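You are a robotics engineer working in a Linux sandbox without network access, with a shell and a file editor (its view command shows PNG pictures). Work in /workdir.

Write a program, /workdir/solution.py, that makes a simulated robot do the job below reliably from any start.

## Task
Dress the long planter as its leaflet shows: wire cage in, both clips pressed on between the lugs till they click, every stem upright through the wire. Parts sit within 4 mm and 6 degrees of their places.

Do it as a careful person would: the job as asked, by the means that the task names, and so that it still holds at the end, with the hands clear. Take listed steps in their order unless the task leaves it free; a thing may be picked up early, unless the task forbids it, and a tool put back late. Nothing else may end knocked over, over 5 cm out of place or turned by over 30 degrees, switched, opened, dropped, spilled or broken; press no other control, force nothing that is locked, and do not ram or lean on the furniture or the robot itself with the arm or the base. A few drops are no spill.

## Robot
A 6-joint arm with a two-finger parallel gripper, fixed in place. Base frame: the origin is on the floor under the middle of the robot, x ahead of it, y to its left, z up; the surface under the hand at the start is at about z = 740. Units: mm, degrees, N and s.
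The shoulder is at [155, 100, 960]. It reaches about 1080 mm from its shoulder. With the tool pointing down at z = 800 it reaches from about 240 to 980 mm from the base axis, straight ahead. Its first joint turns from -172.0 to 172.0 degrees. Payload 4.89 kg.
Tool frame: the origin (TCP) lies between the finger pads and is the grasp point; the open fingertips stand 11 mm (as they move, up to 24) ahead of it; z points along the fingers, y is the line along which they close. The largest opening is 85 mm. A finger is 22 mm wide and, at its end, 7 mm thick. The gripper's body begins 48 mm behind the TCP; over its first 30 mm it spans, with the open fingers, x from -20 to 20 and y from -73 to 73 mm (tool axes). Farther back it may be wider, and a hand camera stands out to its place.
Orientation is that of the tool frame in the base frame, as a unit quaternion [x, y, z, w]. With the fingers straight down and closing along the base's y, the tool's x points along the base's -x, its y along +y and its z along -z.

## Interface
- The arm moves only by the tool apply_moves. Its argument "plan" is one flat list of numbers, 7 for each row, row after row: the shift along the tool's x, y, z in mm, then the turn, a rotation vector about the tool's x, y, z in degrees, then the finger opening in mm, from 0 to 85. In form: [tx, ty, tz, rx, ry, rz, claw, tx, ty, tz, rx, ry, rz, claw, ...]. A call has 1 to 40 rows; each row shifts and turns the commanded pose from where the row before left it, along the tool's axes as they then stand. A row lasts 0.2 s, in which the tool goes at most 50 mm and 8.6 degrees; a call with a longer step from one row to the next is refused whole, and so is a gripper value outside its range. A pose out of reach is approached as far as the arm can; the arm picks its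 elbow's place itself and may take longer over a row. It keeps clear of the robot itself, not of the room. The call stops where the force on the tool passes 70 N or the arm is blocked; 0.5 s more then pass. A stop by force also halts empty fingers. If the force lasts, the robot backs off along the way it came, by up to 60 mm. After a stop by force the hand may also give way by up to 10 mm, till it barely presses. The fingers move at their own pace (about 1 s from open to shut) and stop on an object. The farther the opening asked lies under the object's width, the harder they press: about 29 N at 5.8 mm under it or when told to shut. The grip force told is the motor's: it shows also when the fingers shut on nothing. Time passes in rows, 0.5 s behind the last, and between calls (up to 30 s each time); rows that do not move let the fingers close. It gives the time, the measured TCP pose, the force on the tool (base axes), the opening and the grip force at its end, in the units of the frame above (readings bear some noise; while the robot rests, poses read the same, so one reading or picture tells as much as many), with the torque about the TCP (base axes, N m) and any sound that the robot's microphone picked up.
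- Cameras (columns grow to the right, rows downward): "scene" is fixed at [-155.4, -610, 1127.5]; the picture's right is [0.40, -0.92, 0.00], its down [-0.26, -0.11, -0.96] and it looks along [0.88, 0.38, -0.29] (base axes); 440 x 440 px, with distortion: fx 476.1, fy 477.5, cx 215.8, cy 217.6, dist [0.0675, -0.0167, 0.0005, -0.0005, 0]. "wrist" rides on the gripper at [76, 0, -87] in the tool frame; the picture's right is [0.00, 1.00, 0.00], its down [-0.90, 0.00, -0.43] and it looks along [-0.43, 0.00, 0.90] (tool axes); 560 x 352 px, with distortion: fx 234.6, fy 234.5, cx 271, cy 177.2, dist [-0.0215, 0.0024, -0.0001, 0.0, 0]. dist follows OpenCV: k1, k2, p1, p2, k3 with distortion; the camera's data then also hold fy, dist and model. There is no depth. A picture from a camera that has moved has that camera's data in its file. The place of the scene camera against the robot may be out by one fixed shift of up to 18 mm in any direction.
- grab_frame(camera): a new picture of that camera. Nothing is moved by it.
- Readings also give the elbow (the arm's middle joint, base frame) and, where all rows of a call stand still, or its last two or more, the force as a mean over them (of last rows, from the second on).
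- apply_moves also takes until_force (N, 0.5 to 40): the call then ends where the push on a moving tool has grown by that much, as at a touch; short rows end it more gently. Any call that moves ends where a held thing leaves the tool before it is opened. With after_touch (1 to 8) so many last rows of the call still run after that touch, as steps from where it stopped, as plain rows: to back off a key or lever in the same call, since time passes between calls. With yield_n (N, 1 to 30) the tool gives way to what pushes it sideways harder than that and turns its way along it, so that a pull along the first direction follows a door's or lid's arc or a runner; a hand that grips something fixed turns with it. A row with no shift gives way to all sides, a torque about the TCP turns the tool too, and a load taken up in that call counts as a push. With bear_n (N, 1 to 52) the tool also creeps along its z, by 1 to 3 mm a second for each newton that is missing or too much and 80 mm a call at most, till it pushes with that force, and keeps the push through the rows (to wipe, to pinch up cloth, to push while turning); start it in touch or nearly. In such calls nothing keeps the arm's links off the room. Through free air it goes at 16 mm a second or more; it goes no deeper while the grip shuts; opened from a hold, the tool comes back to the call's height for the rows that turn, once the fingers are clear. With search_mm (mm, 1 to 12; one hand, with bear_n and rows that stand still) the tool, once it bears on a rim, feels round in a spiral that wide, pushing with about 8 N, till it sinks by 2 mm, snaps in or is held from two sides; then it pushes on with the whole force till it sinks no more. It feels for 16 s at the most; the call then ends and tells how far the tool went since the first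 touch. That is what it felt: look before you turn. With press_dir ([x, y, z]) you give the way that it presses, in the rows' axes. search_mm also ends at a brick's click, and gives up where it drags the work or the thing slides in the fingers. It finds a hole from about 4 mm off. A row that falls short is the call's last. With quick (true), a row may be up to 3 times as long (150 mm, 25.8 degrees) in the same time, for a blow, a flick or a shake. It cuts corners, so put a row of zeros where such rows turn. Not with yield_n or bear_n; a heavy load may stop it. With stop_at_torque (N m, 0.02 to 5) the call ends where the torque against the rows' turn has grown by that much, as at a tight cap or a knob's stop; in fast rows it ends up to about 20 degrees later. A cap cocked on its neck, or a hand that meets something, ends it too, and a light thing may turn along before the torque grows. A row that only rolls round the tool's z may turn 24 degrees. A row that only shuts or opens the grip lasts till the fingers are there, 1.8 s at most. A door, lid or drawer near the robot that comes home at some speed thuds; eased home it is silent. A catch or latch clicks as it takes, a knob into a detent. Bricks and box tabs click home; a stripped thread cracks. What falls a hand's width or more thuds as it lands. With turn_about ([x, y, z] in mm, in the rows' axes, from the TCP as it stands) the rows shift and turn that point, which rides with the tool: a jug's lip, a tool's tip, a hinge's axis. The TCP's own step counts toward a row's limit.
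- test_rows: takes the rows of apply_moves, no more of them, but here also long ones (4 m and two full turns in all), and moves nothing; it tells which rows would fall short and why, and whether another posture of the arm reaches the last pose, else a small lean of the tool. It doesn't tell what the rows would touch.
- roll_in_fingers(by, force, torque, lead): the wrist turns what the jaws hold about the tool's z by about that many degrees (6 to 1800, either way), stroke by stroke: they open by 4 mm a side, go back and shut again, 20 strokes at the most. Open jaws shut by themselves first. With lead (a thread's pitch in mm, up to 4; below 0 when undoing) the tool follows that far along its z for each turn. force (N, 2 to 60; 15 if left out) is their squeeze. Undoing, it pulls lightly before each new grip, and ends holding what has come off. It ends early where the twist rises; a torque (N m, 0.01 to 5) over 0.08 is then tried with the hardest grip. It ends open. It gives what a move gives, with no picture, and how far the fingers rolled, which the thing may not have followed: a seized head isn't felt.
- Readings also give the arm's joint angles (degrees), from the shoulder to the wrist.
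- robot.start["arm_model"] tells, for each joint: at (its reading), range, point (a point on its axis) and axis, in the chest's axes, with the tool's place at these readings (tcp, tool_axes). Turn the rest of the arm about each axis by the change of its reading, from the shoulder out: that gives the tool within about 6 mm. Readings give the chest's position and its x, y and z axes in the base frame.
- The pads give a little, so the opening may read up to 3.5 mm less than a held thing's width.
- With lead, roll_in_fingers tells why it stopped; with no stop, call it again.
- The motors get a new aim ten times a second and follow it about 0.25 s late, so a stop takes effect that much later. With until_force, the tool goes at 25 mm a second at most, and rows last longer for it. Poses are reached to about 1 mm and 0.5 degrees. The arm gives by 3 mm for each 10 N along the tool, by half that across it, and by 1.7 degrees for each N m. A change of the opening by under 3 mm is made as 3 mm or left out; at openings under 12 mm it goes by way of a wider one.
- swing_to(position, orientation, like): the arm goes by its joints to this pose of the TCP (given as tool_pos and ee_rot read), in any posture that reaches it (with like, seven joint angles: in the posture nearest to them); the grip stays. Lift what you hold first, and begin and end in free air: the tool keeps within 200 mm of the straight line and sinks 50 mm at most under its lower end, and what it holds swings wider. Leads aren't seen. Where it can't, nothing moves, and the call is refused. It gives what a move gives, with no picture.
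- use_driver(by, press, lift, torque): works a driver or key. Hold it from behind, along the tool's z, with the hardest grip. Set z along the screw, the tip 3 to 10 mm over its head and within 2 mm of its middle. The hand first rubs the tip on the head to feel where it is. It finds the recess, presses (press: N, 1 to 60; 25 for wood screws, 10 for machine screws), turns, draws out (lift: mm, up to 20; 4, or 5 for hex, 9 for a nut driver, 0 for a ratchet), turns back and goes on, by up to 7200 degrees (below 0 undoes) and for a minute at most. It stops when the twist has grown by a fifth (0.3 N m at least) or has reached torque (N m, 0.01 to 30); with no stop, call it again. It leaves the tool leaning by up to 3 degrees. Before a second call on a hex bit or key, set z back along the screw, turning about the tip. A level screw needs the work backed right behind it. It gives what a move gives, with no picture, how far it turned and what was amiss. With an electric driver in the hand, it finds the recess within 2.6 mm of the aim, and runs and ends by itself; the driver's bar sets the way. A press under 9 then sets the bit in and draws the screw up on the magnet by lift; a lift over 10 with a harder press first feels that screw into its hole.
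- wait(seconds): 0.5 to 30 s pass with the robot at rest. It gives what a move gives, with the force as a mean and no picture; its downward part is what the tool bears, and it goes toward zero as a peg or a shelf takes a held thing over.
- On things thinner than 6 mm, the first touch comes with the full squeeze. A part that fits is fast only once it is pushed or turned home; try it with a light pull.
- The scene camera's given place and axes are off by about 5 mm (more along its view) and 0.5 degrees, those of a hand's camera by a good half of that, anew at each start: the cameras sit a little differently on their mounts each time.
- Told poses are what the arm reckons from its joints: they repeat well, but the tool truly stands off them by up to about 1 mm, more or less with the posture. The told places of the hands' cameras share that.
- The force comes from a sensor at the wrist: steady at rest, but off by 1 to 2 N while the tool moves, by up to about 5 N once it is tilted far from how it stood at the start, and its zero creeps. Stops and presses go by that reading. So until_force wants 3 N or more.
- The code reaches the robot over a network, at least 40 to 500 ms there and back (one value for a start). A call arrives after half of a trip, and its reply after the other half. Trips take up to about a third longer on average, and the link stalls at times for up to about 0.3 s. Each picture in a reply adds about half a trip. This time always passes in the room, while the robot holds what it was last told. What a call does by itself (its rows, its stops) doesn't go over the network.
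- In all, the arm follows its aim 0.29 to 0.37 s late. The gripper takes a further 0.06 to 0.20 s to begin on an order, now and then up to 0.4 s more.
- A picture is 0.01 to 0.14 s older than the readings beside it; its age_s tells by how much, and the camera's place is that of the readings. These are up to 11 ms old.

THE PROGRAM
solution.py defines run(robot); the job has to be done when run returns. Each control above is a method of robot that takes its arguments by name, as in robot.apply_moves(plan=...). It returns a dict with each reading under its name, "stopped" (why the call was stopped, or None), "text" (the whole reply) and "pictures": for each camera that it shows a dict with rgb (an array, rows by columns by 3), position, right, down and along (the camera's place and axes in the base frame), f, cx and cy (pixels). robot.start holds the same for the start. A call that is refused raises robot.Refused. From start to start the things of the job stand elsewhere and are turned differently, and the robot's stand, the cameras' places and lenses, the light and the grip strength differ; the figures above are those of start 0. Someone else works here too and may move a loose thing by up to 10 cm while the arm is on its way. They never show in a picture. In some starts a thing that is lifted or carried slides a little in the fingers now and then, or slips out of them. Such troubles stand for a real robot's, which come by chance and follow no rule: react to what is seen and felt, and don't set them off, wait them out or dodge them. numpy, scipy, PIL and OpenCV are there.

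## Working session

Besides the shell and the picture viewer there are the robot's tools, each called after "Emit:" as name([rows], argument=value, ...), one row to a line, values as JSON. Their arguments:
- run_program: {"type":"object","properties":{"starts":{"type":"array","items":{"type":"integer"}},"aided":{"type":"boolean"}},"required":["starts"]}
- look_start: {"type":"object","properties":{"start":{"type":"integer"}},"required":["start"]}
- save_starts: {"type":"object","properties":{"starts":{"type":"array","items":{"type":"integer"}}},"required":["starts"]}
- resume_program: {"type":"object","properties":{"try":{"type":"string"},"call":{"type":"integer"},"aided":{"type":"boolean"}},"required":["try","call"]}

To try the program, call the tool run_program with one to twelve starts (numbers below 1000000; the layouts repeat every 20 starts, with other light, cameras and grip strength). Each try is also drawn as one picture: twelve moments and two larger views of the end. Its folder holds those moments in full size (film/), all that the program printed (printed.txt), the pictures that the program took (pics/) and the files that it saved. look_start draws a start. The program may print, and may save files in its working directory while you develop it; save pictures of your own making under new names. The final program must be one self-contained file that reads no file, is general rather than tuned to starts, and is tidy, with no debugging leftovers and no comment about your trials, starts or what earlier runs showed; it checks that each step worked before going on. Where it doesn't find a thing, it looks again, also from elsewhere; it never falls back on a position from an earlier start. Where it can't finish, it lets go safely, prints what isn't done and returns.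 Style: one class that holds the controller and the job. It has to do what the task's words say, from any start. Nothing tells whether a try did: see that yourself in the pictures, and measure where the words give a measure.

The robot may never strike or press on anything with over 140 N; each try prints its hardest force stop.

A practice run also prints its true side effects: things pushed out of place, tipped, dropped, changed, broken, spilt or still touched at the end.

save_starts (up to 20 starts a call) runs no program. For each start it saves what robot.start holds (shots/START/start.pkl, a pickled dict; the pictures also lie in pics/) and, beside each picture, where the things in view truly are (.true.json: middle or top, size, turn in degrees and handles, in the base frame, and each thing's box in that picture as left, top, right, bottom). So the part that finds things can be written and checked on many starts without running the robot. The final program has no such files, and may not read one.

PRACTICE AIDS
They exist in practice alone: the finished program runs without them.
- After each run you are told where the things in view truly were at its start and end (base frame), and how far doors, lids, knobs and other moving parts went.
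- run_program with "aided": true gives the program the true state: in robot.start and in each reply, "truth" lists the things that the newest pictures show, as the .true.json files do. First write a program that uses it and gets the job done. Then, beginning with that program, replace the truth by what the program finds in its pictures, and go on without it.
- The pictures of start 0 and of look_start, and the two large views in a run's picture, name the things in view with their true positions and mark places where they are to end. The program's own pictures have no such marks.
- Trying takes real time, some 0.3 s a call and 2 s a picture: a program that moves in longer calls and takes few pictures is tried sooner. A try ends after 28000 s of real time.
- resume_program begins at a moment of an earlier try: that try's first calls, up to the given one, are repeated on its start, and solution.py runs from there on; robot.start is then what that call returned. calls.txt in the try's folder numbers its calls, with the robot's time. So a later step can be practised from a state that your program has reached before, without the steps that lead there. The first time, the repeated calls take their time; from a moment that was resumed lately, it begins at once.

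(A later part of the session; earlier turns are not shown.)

```bash
cd /workdir && ls && cat build.sh && cat dev/drop.py && grep -n "CAP" dev/wrap.py && wc -l src/*.py
```

```text
__pycache__
build.sh
dev
final_032.py
pics
runs
shots
solution.py
src
src_024
src_025
src_027
src_031
start0
v
cd /workdir
if [ "$1" = final ]; then cat src/*.py | grep -v '# debug$' > solution.py; else cat src/*.py dev/wrap.py > solution.py; fi
[ "$1" = drop ] && cat dev/drop.py >> solution.py
python3 -m py_compile solution.py

P_STEM = 0.6
MOST_SEARCHES = 99
class PlanterDresser(PlanterDresser):
    calm = 0
    def attempt(self, goals, pace, **options):
        if not hasattr(self, 'rng'): self.rng = np.random.default_rng(int(self.robot.start['pictures']['wrist']['rgb'].sum()))
        if self.held and sys._getframe(2).f_code.co_name == 'ferry' and sys._getframe(3).f_code.co_name == 'carry_to':
            self.calm -= 1
            if self.calm < 0 and self.rng.random() < P_STEM:
                self.calm = 1
                robot, job = self.robot, self
                class Proxy:
                    def apply_moves(s, plan):
                        rows = np.reshape(plan, (-1, 7)); n = len(rows); k = min(int(job.rng.uniform(2, n * 1.25)), n - 1)
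                        rows = rows[:k + 3].copy(); rows[k:, 6] = 13
                        job.absorb(robot.apply_moves(plan=rows.ravel().tolist()))
                        print('\nDROP %s at %d/%d' % (job.astray.kind, k, n), carry(inv(BENCH), (job.tool @ job.held.hold)[:3, 3]).round(), end=' ')
                        return dict(robot.wait(seconds=1.0), stopped='forced drop')
                self.robot = Proxy()
                try: super().attempt(goals, pace, **options)
                finally: self.robot = robot
                self.opening, self.gap = 0, 0
                return 'forced drop'
        return super().attempt(goals, pace, **options)
4:CAP = 520
11:            if len(s.log) >= CAP or time.time() - s.t0 > 2700: raise Enough()
28:    except Enough: print('CAP')
  243 src/10_head.py
  205 src/20_arm.py
  116 src/30_camera.py
  110 src/40_parts.py
  225 src/50_stems.py
  104 src/55_stray.py
  116 src/60_plan.py
  240 src/70_fit.py
  248 src/80_plant.py
   66 src/90_run.py
 1673 total
```

Emit:
run_program(starts=[3,4,11,9,43,49,50,56,57,58], aided=true)

```text
start 3: the program ran to its end; ended at 1734 s after 520 calls; force stops 1, the hardest at 117 N; side effects: fp orange1 on the floor; picture: runs/037_start3/film.png
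truly, at the start (base frame, mm): long planter middle [642.0, -338.0, 783.0], turned -123.0 degrees; wire cage middle [515.0, -207.0, 790.0], turned -136.0 degrees; tall pink dahlia middle [722.0, -47.0, 845.0], turned -130.0 degrees; tall orange ranunculus middle [771.0, -88.0, 833.0], turned -130.0 degrees; tall orange ranunculus middle [422.0, -490.0, 833.0], turned -131.0 degrees; tall green sprig middle [823.0, -132.0, 845.0], turned -130.0 degrees; tall green sprig middle [474.0, -534.0, 845.0], turned -131.0 degrees; short white ranunculus middle [799.0, -190.0, 819.0], turned -130.0 degrees; short white ranunculus middle [528.0, -500.0, 819.0], turned -131.0 degrees; short white ranunculus middle [755.0, -152.0, 819.0], turned -130.0 degrees; short white ranunculus middle [484.0, -462.0, 819.0], turned -131.0 degrees; short red rose middle [710.0, -115.0, 813.0], turned -130.0 degrees; short red rose middle [440.0, -424.0, 813.0], turned -131.0 degrees; short red rose middle [666.0, -77.0, 813.0], turned -130.0 degrees; short red rose middle [396.0, -386.0, 813.0], turned -131.0 degrees; rim clip middle [634.0, -25.0, 756.0], turned -48.0 degrees
truly, at the end (base frame, mm): long planter middle [642.0, -338.0, 783.0], turned -123.0 degrees; wire cage middle [642.0, -338.0, 796.0], turned -122.0 degrees; tall pink dahlia middle [637.0, -334.0, 845.0], turned -57.0 degrees; tall orange ranunculus middle [614.0, -373.0, 833.0], turned -5.0 degrees; tall green sprig middle [590.0, -411.0, 845.0], turned -90.0 degrees; tall green sprig middle [485.0, -424.0, 788.0], turned 161.0 degrees; short white ranunculus middle [800.0, -189.0, 819.0], turned -130.0 degrees; short white ranunculus middle [528.0, -500.0, 819.0], turned -131.0 degrees; short white ranunculus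 middle [757.0, -151.0, 819.0], turned -132.0 degrees; short white ranunculus middle [486.0, -460.0, 819.0], turned -129.0 degrees; short red rose middle [715.0, -110.0, 813.0], turned -130.0 degrees; short red rose middle [439.0, -420.0, 813.0], turned -131.0 degrees; short red rose middle [669.0, -70.0, 813.0], turned -130.0 degrees; short red rose middle [397.0, -384.0, 813.0], turned -131.0 degrees; rim clip middle [585.0, -426.0, 831.0], turned -123.0 degrees; rim clip middle [699.0, -249.0, 831.0], turned 58.0 degrees
CAP 520 calls 1734.0 cpu 480 real 2408

start 4: the program ran to its end; ended at 1658 s after 520 calls; force stops 0; side effects: fp sprig1 on the floor; picture: runs/037_start4/film.png
truly, at the start (base frame, mm): long planter middle [641.0, -329.0, 783.0], turned -150.0 degrees; wire cage middle [518.0, -206.0, 790.0], turned -135.0 degrees; tall pink dahlia middle [754.0, -72.0, 845.0], turned -141.0 degrees; tall orange ranunculus middle [794.0, -122.0, 833.0], turned -141.0 degrees; tall orange ranunculus middle [418.0, -496.0, 833.0], turned -138.0 degrees; tall green sprig middle [836.0, -175.0, 845.0], turned -141.0 degrees; tall green sprig middle [463.0, -546.0, 845.0], turned -138.0 degrees; short white ranunculus middle [802.0, -227.0, 819.0], turned -141.0 degrees; short white ranunculus middle [521.0, -520.0, 819.0], turned -138.0 degrees; short white ranunculus middle [766.0, -181.0, 819.0], turned -141.0 degrees; short white ranunculus middle [483.0, -477.0, 819.0], turned -138.0 degrees; short red rose middle [729.0, -136.0, 813.0], turned -141.0 degrees; short red rose middle [444.0, -433.0, 813.0], turned -138.0 degrees; short red rose middle [693.0, -90.0, 813.0], turned -141.0 degrees; short red rose middle [405.0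, -390.0, 813.0], turned -138.0 degrees; rim clip middle [651.0, -35.0, 756.0], turned -36.0 degrees
truly, at the end (base frame, mm): long planter middle [641.0, -329.0, 783.0], turned -150.0 degrees; wire cage middle [641.0, -329.0, 796.0], turned -150.0 degrees; tall pink dahlia middle [637.0, -323.0, 845.0], turned 96.0 degrees; tall orange ranunculus middle [676.0, -303.0, 833.0], turned 107.0 degrees; tall orange ranunculus middle [598.0, -347.0, 833.0], turned -51.0 degrees; tall green sprig middle [721.0, -288.0, 845.0], turned 60.0 degrees; short white ranunculus middle [802.0, -227.0, 819.0], turned -141.0 degrees; short white ranunculus middle [522.0, -520.0, 819.0], turned -138.0 degrees; short white ranunculus middle [766.0, -181.0, 819.0], turned -141.0 degrees; short white ranunculus middle [483.0, -477.0, 819.0], turned -138.0 degrees; short red rose middle [729.0, -136.0, 813.0], turned -141.0 degrees; short red rose middle [444.0, -433.0, 813.0], turned -138.0 degrees; short red rose middle [693.0, -90.0, 813.0], turned -141.0 degrees; short red rose middle [405.0, -390.0, 813.0], turned -138.0 degrees; rim clip middle [550.0, -381.0, 831.0], turned -150.0 degrees; rim clip middle [732.0, -277.0, 831.0], turned 30.0 degrees
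CAP 520 calls 1657.0 cpu 476 real 2427

start 11: the program ran to its end; ended at 1581 s after 520 calls; force stops 0; side effects: fp white1 on the floor; picture: runs/037_start11/film.png
truly, at the start (base frame, mm): long planter middle [620.0, -330.0, 783.0], turned -135.0 degrees; wire cage middle [516.0, -191.0, 790.0], turned -135.0 degrees; tall pink dahlia middle [749.0, -122.0, 845.0], turned -132.0 degrees; tall orange ranunculus middle [796.0, -165.0, 833.0], turned -132.0 degrees; tall orange ranunculus middle [424.0, -477.0, 833.0], turned -130.0 degrees; tall green sprig middle [847.0, -211.0, 845.0], turned -132.0 degrees; tall green sprig middle [476.0, -521.0, 845.0], turned -130.0 degrees; short white ranunculus middle [821.0, -267.0, 819.0], turned -132.0 degrees; short white ranunculus middle [530.0, -486.0, 819.0], turned -130.0 degrees; short white ranunculus middle [778.0, -229.0, 819.0], turned -132.0 degrees; short white ranunculus middle [485.0, -449.0, 819.0], turned -130.0 degrees; short red rose middle [735.0, -189.0, 813.0], turned -132.0 degrees; short red rose middle [441.0, -411.0, 813.0], turned -130.0 degrees; short red rose middle [692.0, -151.0, 813.0], turned -132.0 degrees; short red rose middle [396.0, -374.0, 813.0], turned -130.0 degrees; rim clip middle [647.0, -33.0, 756.0], turned -70.0 degrees
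truly, at the end (base frame, mm): long planter middle [620.0, -330.0, 783.0], turned -135.0 degrees; wire cage middle [621.0, -329.0, 796.0], turned -135.0 degrees; tall pink dahlia middle [616.0, -324.0, 845.0], turned -105.0 degrees; tall orange ranunculus middle [649.0, -293.0, 833.0], turned 70.0 degrees; tall orange ranunculus middle [586.0, -358.0, 833.0], turned 3.0 degrees; tall green sprig middle [678.0, -260.0, 845.0], turned 62.0 degrees; tall green sprig middle [552.0, -388.0, 845.0], turned 64.0 degrees; short white ranunculus middle [636.0, -376.0, 819.0], turned 46.0 degrees; short white ranunculus middle [606.0, -283.0, 819.0], turned -88.0 degrees; short white ranunculus middle [668.0, -344.0, 819.0], turned 11.0 degrees; short red rose middle [735.0, -189.0, 813.0], turned -132.0 degrees; short red rose middle [441.0, -411.0, 813.0], turned -130.0 degrees; short red rose middle [692.0, -151.0, 813.0], turned -132.0 degrees; short red rose middle [396.0, -374.0, 813.0], turned -130.0 degrees; rim clip middle [546.0, -404.0, 831.0], turned -135.0 degrees; rim clip middle [694.0, -255.0, 831.0], turned 45.0 degrees
line 0.12 [617. 149. 850.] t9 line 0.09 [688.  98. 802.] t29 line 0.07 [741. 154. 775.] t33 line 0.07 [634. 134. 846.] t13 line 0.06 [641. 157. 815.] t9 CAP 520 calls 1580.6 cpu 343 real 2126

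start 9: the program ran to its end; ended at 1474 s after 520 calls; force stops 0; side effects: fp white3 is still touched; picture: runs/037_start9/film.png
truly, at the start (base frame, mm): long planter middle [660.0, -334.0, 783.0], turned -146.0 degrees; wire cage middle [505.0, -198.0, 790.0], turned -136.0 degrees; tall pink dahlia middle [724.0, -43.0, 845.0], turned -131.0 degrees; tall orange ranunculus middle [772.0, -85.0, 833.0], turned -131.0 degrees; tall orange ranunculus middle [418.0, -491.0, 833.0], turned -136.0 degrees; tall green sprig middle [824.0, -129.0, 845.0], turned -131.0 degrees; tall green sprig middle [465.0, -540.0, 845.0], turned -136.0 degrees; short white ranunculus middle [800.0, -186.0, 819.0], turned -131.0 degrees; short white ranunculus middle [522.0, -511.0, 819.0], turned -136.0 degrees; short white ranunculus middle [756.0, -149.0, 819.0], turned -131.0 degrees; short white ranunculus middle [482.0, -470.0, 819.0], turned -136.0 degrees; short red rose middle [712.0, -111.0, 813.0], turned -131.0 degrees; short red rose middle [441.0, -428.0, 813.0], turned -136.0 degrees; short red rose middle [668.0, -73.0, 813.0], turned -131.0 degrees; short red rose middle [401.0, -386.0, 813.0], turned -136.0 degrees; rim clip middle [634.0, -22.0, 756.0], turned -44.0 degrees
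truly, at the end (base frame, mm): long planter middle [660.0, -334.0, 783.0], turned -146.0 degrees; wire cage middle [661.0, -334.0, 796.0], turned -146.0 degrees; tall pink dahlia middle [657.0, -329.0, 845.0], turned -133.0 degrees; tall orange ranunculus middle [694.0, -307.0, 833.0], turned -43.0 degrees; tall orange ranunculus middle [621.0, -356.0, 833.0], turned -50.0 degrees; tall green sprig middle [731.0, -276.0, 845.0], turned 27.0 degrees; tall green sprig middle [581.0, -384.0, 845.0], turned -32.0 degrees; short white ranunculus middle [656.0, -286.0, 819.0], turned -72.0 degrees; short white ranunculus middle [704.0, -358.0, 819.0], turned -61.0 degrees; short white ranunculus middle [755.0, -145.0, 819.0], turned -127.0 degrees; short white ranunculus middle [660.0, -385.0, 924.0], turned 178.0 degrees; short red rose middle [712.0, -111.0, 813.0], turned -131.0 degrees; short red rose middle [443.0, -426.0, 813.0], turned -135.0 degrees; short red rose middle [668.0, -73.0, 813.0], turned -131.0 degrees; short red rose middle [401.0, -386.0, 813.0], turned -136.0 degrees; rim clip middle [573.0, -393.0, 831.0], turned -146.0 degrees
w (45, 103) room 21 slid -19.4 gauge 0.7 [-5.  0.] [0.26 0.3 0.54] room 10 0/4 CAP 520 calls 1473.4 cpu 315 real 2021

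start 43: the program ran to its end; ended at 1518 s after 520 calls; force stops 0; side effects: fp dahlia0 on the floor; fp white2 on the floor; picture: runs/037_start43/film.png
truly, at the start (base frame, mm): long planter middle [642.0, -338.0, 783.0], turned -123.0 degrees; wire cage middle [515.0, -207.0, 790.0], turned -136.0 degrees; tall pink dahlia middle [722.0, -47.0, 845.0], turned -130.0 degrees; tall orange ranunculus middle [771.0, -88.0, 833.0], turned -130.0 degrees; tall orange ranunculus middle [423.0, -489.0, 833.0], turned -131.0 degrees; tall green sprig middle [823.0, -132.0, 845.0], turned -130.0 degrees; tall green sprig middle [474.0, -534.0, 845.0], turned -131.0 degrees; short white ranunculus middle [799.0, -189.0, 819.0], turned -130.0 degrees; short white ranunculus middle [528.0, -500.0, 819.0], turned -131.0 degrees; short white ranunculus middle [755.0, -152.0, 819.0], turned -130.0 degrees; short white ranunculus middle [484.0, -462.0, 819.0], turned -131.0 degrees; short red rose middle [710.0, -114.0, 813.0], turned -130.0 degrees; short red rose middle [440.0, -424.0, 813.0], turned -131.0 degrees; short red rose middle [666.0, -77.0, 813.0], turned -130.0 degrees; short red rose middle [396.0, -386.0, 813.0], turned -131.0 degrees; rim clip middle [634.0, -25.0, 756.0], turned -48.0 degrees
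truly, at the end (base frame, mm): long planter middle [642.0, -338.0, 783.0], turned -123.0 degrees; wire cage middle [643.0, -338.0, 796.0], turned -123.0 degrees; tall orange ranunculus middle [613.0, -373.0, 833.0], turned -78.0 degrees; tall orange ranunculus middle [662.0, -297.0, 833.0], turned -82.0 degrees; tall green sprig middle [589.0, -410.0, 845.0], turned 3.0 degrees; tall green sprig middle [684.0, -257.0, 845.0], turned 75.0 degrees; short white ranunculus middle [666.0, -381.0, 819.0], turned -176.0 degrees; short white ranunculus middle [528.0, -500.0, 819.0], turned -131.0 degrees; short white ranunculus middle [484.0, -462.0, 819.0], turned -131.0 degrees; short red rose middle [710.0, -114.0, 813.0], turned -130.0 degrees; short red rose middle [440.0, -424.0, 813.0], turned -131.0 degrees; short red rose middle [666.0, -77.0, 813.0], turned -130.0 degrees; short red rose middle [396.0, -386.0, 813.0], turned -131.0 degrees; rim clip middle [585.0, -426.0, 831.0], turned -123.0 degrees; rim clip middle [699.0, -249.0, 831.0], turned 58.0 degrees; stem stand middle [442.0, -463.0, 763.0], turned -131.0 degrees
CAP 520 calls 1518.2 cpu 423 real 2278

start 49: the program ran to its end; ended at 1608 s after 520 calls; force stops 0; side effects: none; picture: runs/037_start49/film.png
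truly, at the start (base frame, mm): long planter middle [660.0, -334.0, 783.0], turned -146.0 degrees; wire cage middle [505.0, -198.0, 790.0], turned -136.0 degrees; tall pink dahlia middle [724.0, -43.0, 845.0], turned -131.0 degrees; tall orange ranunculus middle [772.0, -85.0, 833.0], turned -131.0 degrees; tall orange ranunculus middle [418.0, -491.0, 833.0], turned -136.0 degrees; tall green sprig middle [824.0, -129.0, 845.0], turned -131.0 degrees; tall green sprig middle [465.0, -540.0, 845.0], turned -136.0 degrees; short white ranunculus middle [800.0, -186.0, 819.0], turned -131.0 degrees; short white ranunculus middle [522.0, -511.0, 819.0], turned -136.0 degrees; short white ranunculus middle [756.0, -149.0, 819.0], turned -131.0 degrees; short white ranunculus middle [482.0, -470.0, 819.0], turned -136.0 degrees; short red rose middle [712.0, -111.0, 813.0], turned -131.0 degrees; short red rose middle [441.0, -428.0, 813.0], turned -136.0 degrees; short red rose middle [668.0, -73.0, 813.0], turned -131.0 degrees; short red rose middle [401.0, -386.0, 813.0], turned -136.0 degrees; rim clip middle [634.0, -22.0, 756.0], turned -44.0 degrees
truly, at the end (base frame, mm): long planter middle [660.0, -335.0, 783.0], turned -146.0 degrees; wire cage middle [661.0, -334.0, 796.0], turned -146.0 degrees; tall pink dahlia middle [657.0, -329.0, 845.0], turned -131.0 degrees; tall orange ranunculus middle [701.0, -303.0, 833.0], turned 126.0 degrees; tall orange ranunculus middle [620.0, -355.0, 833.0], turned -49.0 degrees; tall green sprig middle [719.0, -130.0, 796.0], turned -79.0 degrees; tall green sprig middle [465.0, -540.0, 845.0], turned -136.0 degrees; short white ranunculus middle [801.0, -185.0, 819.0], turned -130.0 degrees; short white ranunculus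 middle [522.0, -511.0, 819.0], turned -136.0 degrees; short white ranunculus middle [756.0, -149.0, 819.0], turned -130.0 degrees; short white ranunculus middle [482.0, -470.0, 819.0], turned -136.0 degrees; short red rose middle [709.0, -108.0, 813.0], turned -131.0 degrees; short red rose middle [441.0, -428.0, 813.0], turned -136.0 degrees; short red rose middle [667.0, -73.0, 813.0], turned -131.0 degrees; short red rose middle [401.0, -386.0, 813.0], turned -136.0 degrees; rim clip middle [573.0, -394.0, 831.0], turned -146.0 degrees
CAP 520 calls 1608.0 cpu 553 real 2435

start 50: the program ran to its end; ended at 1726 s after 520 calls; force stops 0; side effects: none; picture: runs/037_start50/film.png
truly, at the start (base frame, mm): long planter middle [652.0, -313.0, 783.0], turned -137.0 degrees; wire cage middle [515.0, -197.0, 790.0], turned -136.0 degrees; tall pink dahlia middle [728.0, -37.0, 845.0], turned -132.0 degrees; tall orange ranunculus middle [776.0, -80.0, 833.0], turned -132.0 degrees; tall orange ranunculus middle [443.0, -468.0, 833.0], turned -134.0 degrees; tall green sprig middle [826.0, -126.0, 845.0], turned -132.0 degrees; tall green sprig middle [492.0, -515.0, 845.0], turned -134.0 degrees; short white ranunculus middle [800.0, -183.0, 819.0], turned -132.0 degrees; short white ranunculus middle [547.0, -485.0, 819.0], turned -134.0 degrees; short white ranunculus middle [757.0, -144.0, 819.0], turned -132.0 degrees; short white ranunculus middle [506.0, -444.0, 819.0], turned -134.0 degrees; short red rose middle [714.0, -104.0, 813.0], turned -132.0 degrees; short red rose middle [464.0, -404.0, 813.0], turned -134.0 degrees; short red rose middle [671.0, -65.0, 813.0], turned -132.0 degrees; short red rose middle [422.0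, -363.0, 813.0], turned -134.0 degrees; rim clip middle [639.0, -15.0, 756.0], turned -40.0 degrees
truly, at the end (base frame, mm): long planter middle [652.0, -313.0, 783.0], turned -137.0 degrees; wire cage middle [652.0, -313.0, 796.0], turned -137.0 degrees; tall pink dahlia middle [648.0, -308.0, 845.0], turned -133.0 degrees; tall orange ranunculus middle [682.0, -278.0, 833.0], turned 123.0 degrees; tall orange ranunculus middle [615.0, -340.0, 833.0], turned -102.0 degrees; tall green sprig middle [716.0, -247.0, 845.0], turned -100.0 degrees; tall green sprig middle [579.0, -374.0, 845.0], turned 56.0 degrees; short white ranunculus middle [923.0, -429.0, 750.0], turned -39.0 degrees; short white ranunculus middle [699.0, -330.0, 819.0], turned 105.0 degrees; short white ranunculus middle [639.0, -266.0, 819.0], turned -69.0 degrees; short white ranunculus middle [666.0, -361.0, 819.0], turned -120.0 degrees; short red rose middle [714.0, -105.0, 813.0], turned -132.0 degrees; short red rose middle [464.0, -404.0, 813.0], turned -134.0 degrees; short red rose middle [671.0, -65.0, 813.0], turned -132.0 degrees; short red rose middle [422.0, -364.0, 813.0], turned -134.0 degrees; rim clip middle [575.0, -385.0, 831.0], turned -137.0 degrees
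CAP 520 calls 1725.6 cpu 397 real 2351

start 56: the program ran to its end; ended at 1517 s after 520 calls; force stops 0; side effects: none; picture: runs/037_start56/film.png
truly, at the start (base frame, mm): long planter middle [634.0, -310.0, 783.0], turned -130.0 degrees; wire cage middle [504.0, -195.0, 790.0], turned -131.0 degrees; tall pink dahlia middle [780.0, -78.0, 845.0], turned -136.0 degrees; tall orange ranunculus middle [824.0, -124.0, 833.0], turned -136.0 degrees; tall orange ranunculus middle [468.0, -529.0, 833.0], turned -134.0 degrees; tall green sprig middle [871.0, -173.0, 845.0], turned -136.0 degrees; tall green sprig middle [517.0, -576.0, 845.0], turned -134.0 degrees; short white ranunculus middle [842.0, -228.0, 819.0], turned -136.0 degrees; short white ranunculus middle [573.0, -545.0, 819.0], turned -134.0 degrees; short white ranunculus middle [802.0, -186.0, 819.0], turned -136.0 degrees; short white ranunculus middle [531.0, -505.0, 819.0], turned -134.0 degrees; short red rose middle [761.0, -144.0, 813.0], turned -136.0 degrees; short red rose middle [489.0, -465.0, 813.0], turned -134.0 degrees; short red rose middle [721.0, -102.0, 813.0], turned -136.0 degrees; short red rose middle [447.0, -425.0, 813.0], turned -134.0 degrees; rim clip middle [638.0, -1.0, 756.0], turned -44.0 degrees
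truly, at the end (base frame, mm): long planter middle [631.0, -310.0, 783.0], turned -129.0 degrees; wire cage middle [631.0, -308.0, 796.0], turned -129.0 degrees; tall pink dahlia middle [636.0, -314.0, 845.0], turned 8.0 degrees; tall orange ranunculus middle [599.0, -340.0, 833.0], turned 32.0 degrees; tall orange ranunculus middle [655.0, -270.0, 833.0], turned -168.0 degrees; tall green sprig middle [571.0, -376.0, 845.0], turned -63.0 degrees; tall green sprig middle [685.0, -236.0, 846.0], turned -138.0 degrees; short white ranunculus middle [742.0, -203.0, 812.0], turned -11.0 degrees; short white ranunculus middle [583.0, -299.0, 819.0], turned 141.0 degrees; short white ranunculus middle [651.0, -353.0, 819.0], turned 87.0 degrees; short white ranunculus middle [531.0, -505.0, 819.0], turned -134.0 degrees; short red rose middle [761.0, -144.0, 813.0], turned -136.0 degrees; short red rose middle [489.0, -465.0, 813.0], turned -134.0 degrees; short red rose middle [721.0, -102.0, 813.0], turned -136.0 degrees; short red rose middle [447.0, -425.0, 813.0], turned -134.0 degrees; rim clip middle [565.0, -391.0, 831.0], turned -129.0 degrees
CAP 520 calls 1516.3 cpu 336 real 2017

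start 57: the program ran to its end; ended at 1568 s after 520 calls; force stops 0; side effects: fp orange0 on the floor; picture: runs/037_start57/film.png
truly, at the start (base frame, mm): long planter middle [656.0, -317.0, 783.0], turned -134.0 degrees; wire cage middle [497.0, -195.0, 790.0], turned -135.0 degrees; tall pink dahlia middle [724.0, -42.0, 845.0], turned -138.0 degrees; tall orange ranunculus middle [767.0, -89.0, 833.0], turned -138.0 degrees; tall orange ranunculus middle [423.0, -481.0, 833.0], turned -129.0 degrees; tall green sprig middle [813.0, -140.0, 845.0], turned -138.0 degrees; tall green sprig middle [476.0, -524.0, 845.0], turned -129.0 degrees; short white ranunculus middle [782.0, -193.0, 819.0], turned -138.0 degrees; short white ranunculus middle [529.0, -489.0, 819.0], turned -129.0 degrees; short white ranunculus middle [743.0, -151.0, 819.0], turned -138.0 degrees; short white ranunculus middle [484.0, -452.0, 819.0], turned -129.0 degrees; short red rose middle [704.0, -107.0, 813.0], turned -138.0 degrees; short red rose middle [439.0, -415.0, 813.0], turned -129.0 degrees; short red rose middle [665.0, -64.0, 813.0], turned -138.0 degrees; short red rose middle [394.0, -379.0, 813.0], turned -129.0 degrees; rim clip middle [629.0, -7.0, 756.0], turned -44.0 degrees
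truly, at the end (base frame, mm): long planter middle [656.0, -317.0, 783.0], turned -134.0 degrees; wire cage middle [657.0, -317.0, 796.0], turned -134.0 degrees; tall pink dahlia middle [652.0, -312.0, 845.0], turned -130.0 degrees; tall orange ranunculus middle [622.0, -345.0, 833.0], turned 3.0 degrees; tall green sprig middle [563.0, -291.0, 749.0], turned 132.0 degrees; tall green sprig middle [591.0, -378.0, 846.0], turned -120.0 degrees; short white ranunculus middle [782.0, -194.0, 819.0], turned -138.0 degrees; short white ranunculus middle [529.0, -489.0, 819.0], turned -129.0 degrees; short white ranunculus middle [743.0, -151.0, 819.0], turned -138.0 degrees; short white ranunculus middle [484.0, -452.0, 819.0], turned -129.0 degrees; short red rose middle [704.0, -107.0, 813.0], turned -138.0 degrees; short red rose middle [439.0, -415.0, 813.0], turned -129.0 degrees; short red rose middle [665.0, -64.0, 813.0], turned -138.0 degrees; short red rose middle [394.0, -379.0, 813.0], turned -129.0 degrees; rim clip middle [583.0, -393.0, 831.0], turned -135.0 degrees; rim clip middle [729.0, -242.0, 831.0], turned 46.0 degrees
CAP 520 calls 1567.6 cpu 575 real 2448

start 58: the program ran to its end; ended at 1613 s after 520 calls; force stops 0; side effects: fp sprig1 on the floor; picture: runs/037_start58/film.png
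truly, at the start (base frame, mm): long planter middle [628.0, -301.0, 783.0], turned -140.0 degrees; wire cage middle [517.0, -204.0, 790.0], turned -136.0 degrees; tall pink dahlia middle [733.0, -53.0, 845.0], turned -136.0 degrees; tall orange ranunculus middle [778.0, -99.0, 833.0], turned -136.0 degrees; tall orange ranunculus middle [471.0, -511.0, 833.0], turned -121.0 degrees; tall green sprig middle [826.0, -147.0, 845.0], turned -136.0 degrees; tall green sprig middle [528.0, -547.0, 845.0], turned -122.0 degrees; short white ranunculus middle [797.0, -202.0, 819.0], turned -136.0 degrees; short white ranunculus middle [576.0, -504.0, 819.0], turned -121.0 degrees; short white ranunculus middle [756.0, -161.0, 819.0], turned -135.0 degrees; short white ranunculus middle [527.0, -474.0, 819.0], turned -121.0 degrees; short red rose middle [716.0, -119.0, 813.0], turned -136.0 degrees; short red rose middle [477.0, -444.0, 813.0], turned -121.0 degrees; short red rose middle [675.0, -78.0, 813.0], turned -136.0 degrees; short red rose middle [428.0, -413.0, 813.0], turned -121.0 degrees; rim clip middle [638.0, -36.0, 756.0], turned -46.0 degrees
truly, at the end (base frame, mm): long planter middle [628.0, -301.0, 783.0], turned -140.0 degrees; wire cage middle [628.0, -300.0, 796.0], turned -140.0 degrees; tall pink dahlia middle [624.0, -295.0, 845.0], turned 61.0 degrees; tall orange ranunculus middle [664.0, -265.0, 833.0], turned 106.0 degrees; tall orange ranunculus middle [590.0, -326.0, 833.0], turned -6.0 degrees; tall green sprig middle [691.0, -238.0, 845.0], turned 151.0 degrees; tall green sprig middle [455.0, -67.0, 368.0], turned -169.0 degrees; short white ranunculus middle [576.0, -505.0, 819.0], turned -122.0 degrees; short white ranunculus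 middle [757.0, -157.0, 819.0], turned -125.0 degrees; short white ranunculus middle [527.0, -475.0, 819.0], turned -122.0 degrees; short red rose middle [717.0, -118.0, 813.0], turned -134.0 degrees; short red rose middle [477.0, -444.0, 813.0], turned -122.0 degrees; short red rose middle [676.0, -77.0, 813.0], turned -135.0 degrees; short red rose middle [428.0, -414.0, 813.0], turned -122.0 degrees; rim clip middle [548.0, -369.0, 831.0], turned -140.0 degrees; rim clip middle [708.0, -233.0, 831.0], turned 41.0 degrees
DROP sprig at 17/26 [538.  62. 789.] CAP 520 calls 1612.8 cpu 539 real 2483
```

```bash
cd /workdir && cat dev/t58.py; for s in 3 4 11 9 43 49 50 56 57 58; do echo "== $s"; grep -o "DROP [a-z]* at [0-9/]* \[[^]]*\]" runs/037_start$s/out.txt; done
```

```text
exec(open('/workdir/dev/lg.py').read())
items=[]
for r in sys.argv[1:]:
    L=LOG(r); print('==',r)
    t=open(f'/workdir/runs/{r}/out.txt').read(); t=t[t.find('DROP'):]
    t=t.replace('\nfind clip',' |').replace('\nfind planter','\nP').replace('the arm was stopped: forced drop','').replace('the second clip','2nd').replace('the first clip','1st')
    print('\n'.join(x[:150] for x in t.split('\n') if x)[:900])
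    for w in [e['n'] for e in L if e['call']=='wait']:
        n=next((e['n'] for e in L if e['n']>w and e['call']=='grab_frame'),None)
        if n: items.append((r,n))

== 3
DROP dahlia at 8/25 [543. 400. 937.]
DROP orange at 2/28 [625. -30. 884.]
DROP sprig at 9/30 [632.  14. 936.]
== 4
DROP dahlia at 23/24 [541. 279. 777.]
DROP sprig at 23/25 [540. 279. 777.]
DROP sprig at 2/30 [680. -38. 872.]
== 11
DROP orange at 15/20 [528. 309. 789.]
DROP sprig at 24/25 [528. 289. 776.]
DROP sprig at 16/40 [650.  32. 947.]
DROP white at 6/40 [676.  39. 944.]
== 9
DROP orange at 18/24 [525. 315. 789.]
DROP sprig at 4/24 [628. 456. 903.]
DROP sprig at 19/34 [549.  53. 913.]
DROP white at 30/40 [581.  68. 786.]
DROP white at 9/40 [634.  19. 927.]
== 43
DROP dahlia at 24/25 [539. 277. 777.]
DROP orange at 25/26 [538. 160. 776.]
DROP sprig at 25/26 [537. 159. 777.]
DROP white at 26/27 [498. 276. 776.]
DROP white at 14/23 [499. 361. 810.]
== 49
DROP sprig at 7/25 [611. 441. 929.]
== 50
DROP orange at 15/24 [531.  97. 836.]
DROP sprig at 3/25 [638. 469. 892.]
DROP sprig at 23/24 [531. 165. 775.]
DROP white at 26/40 [599.  83. 839.]
== 56
DROP dahlia at 14/25 [540. 398. 799.]
DROP orange at 24/26 [521. 278. 777.]
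DROP white at 22/38 [600. 374. 813.]
DROP white at 33/38 [522. 143. 789.]
== 57
DROP orange at 23/24 [518. 274. 777.]
DROP sprig at 12/23 [517. 366. 884.]
== 58
DROP dahlia at 8/26 [548. 414. 930.]
DROP orange at 9/26 [596.  36. 928.]
DROP sprig at 17/26 [538.  62. 789.]
```

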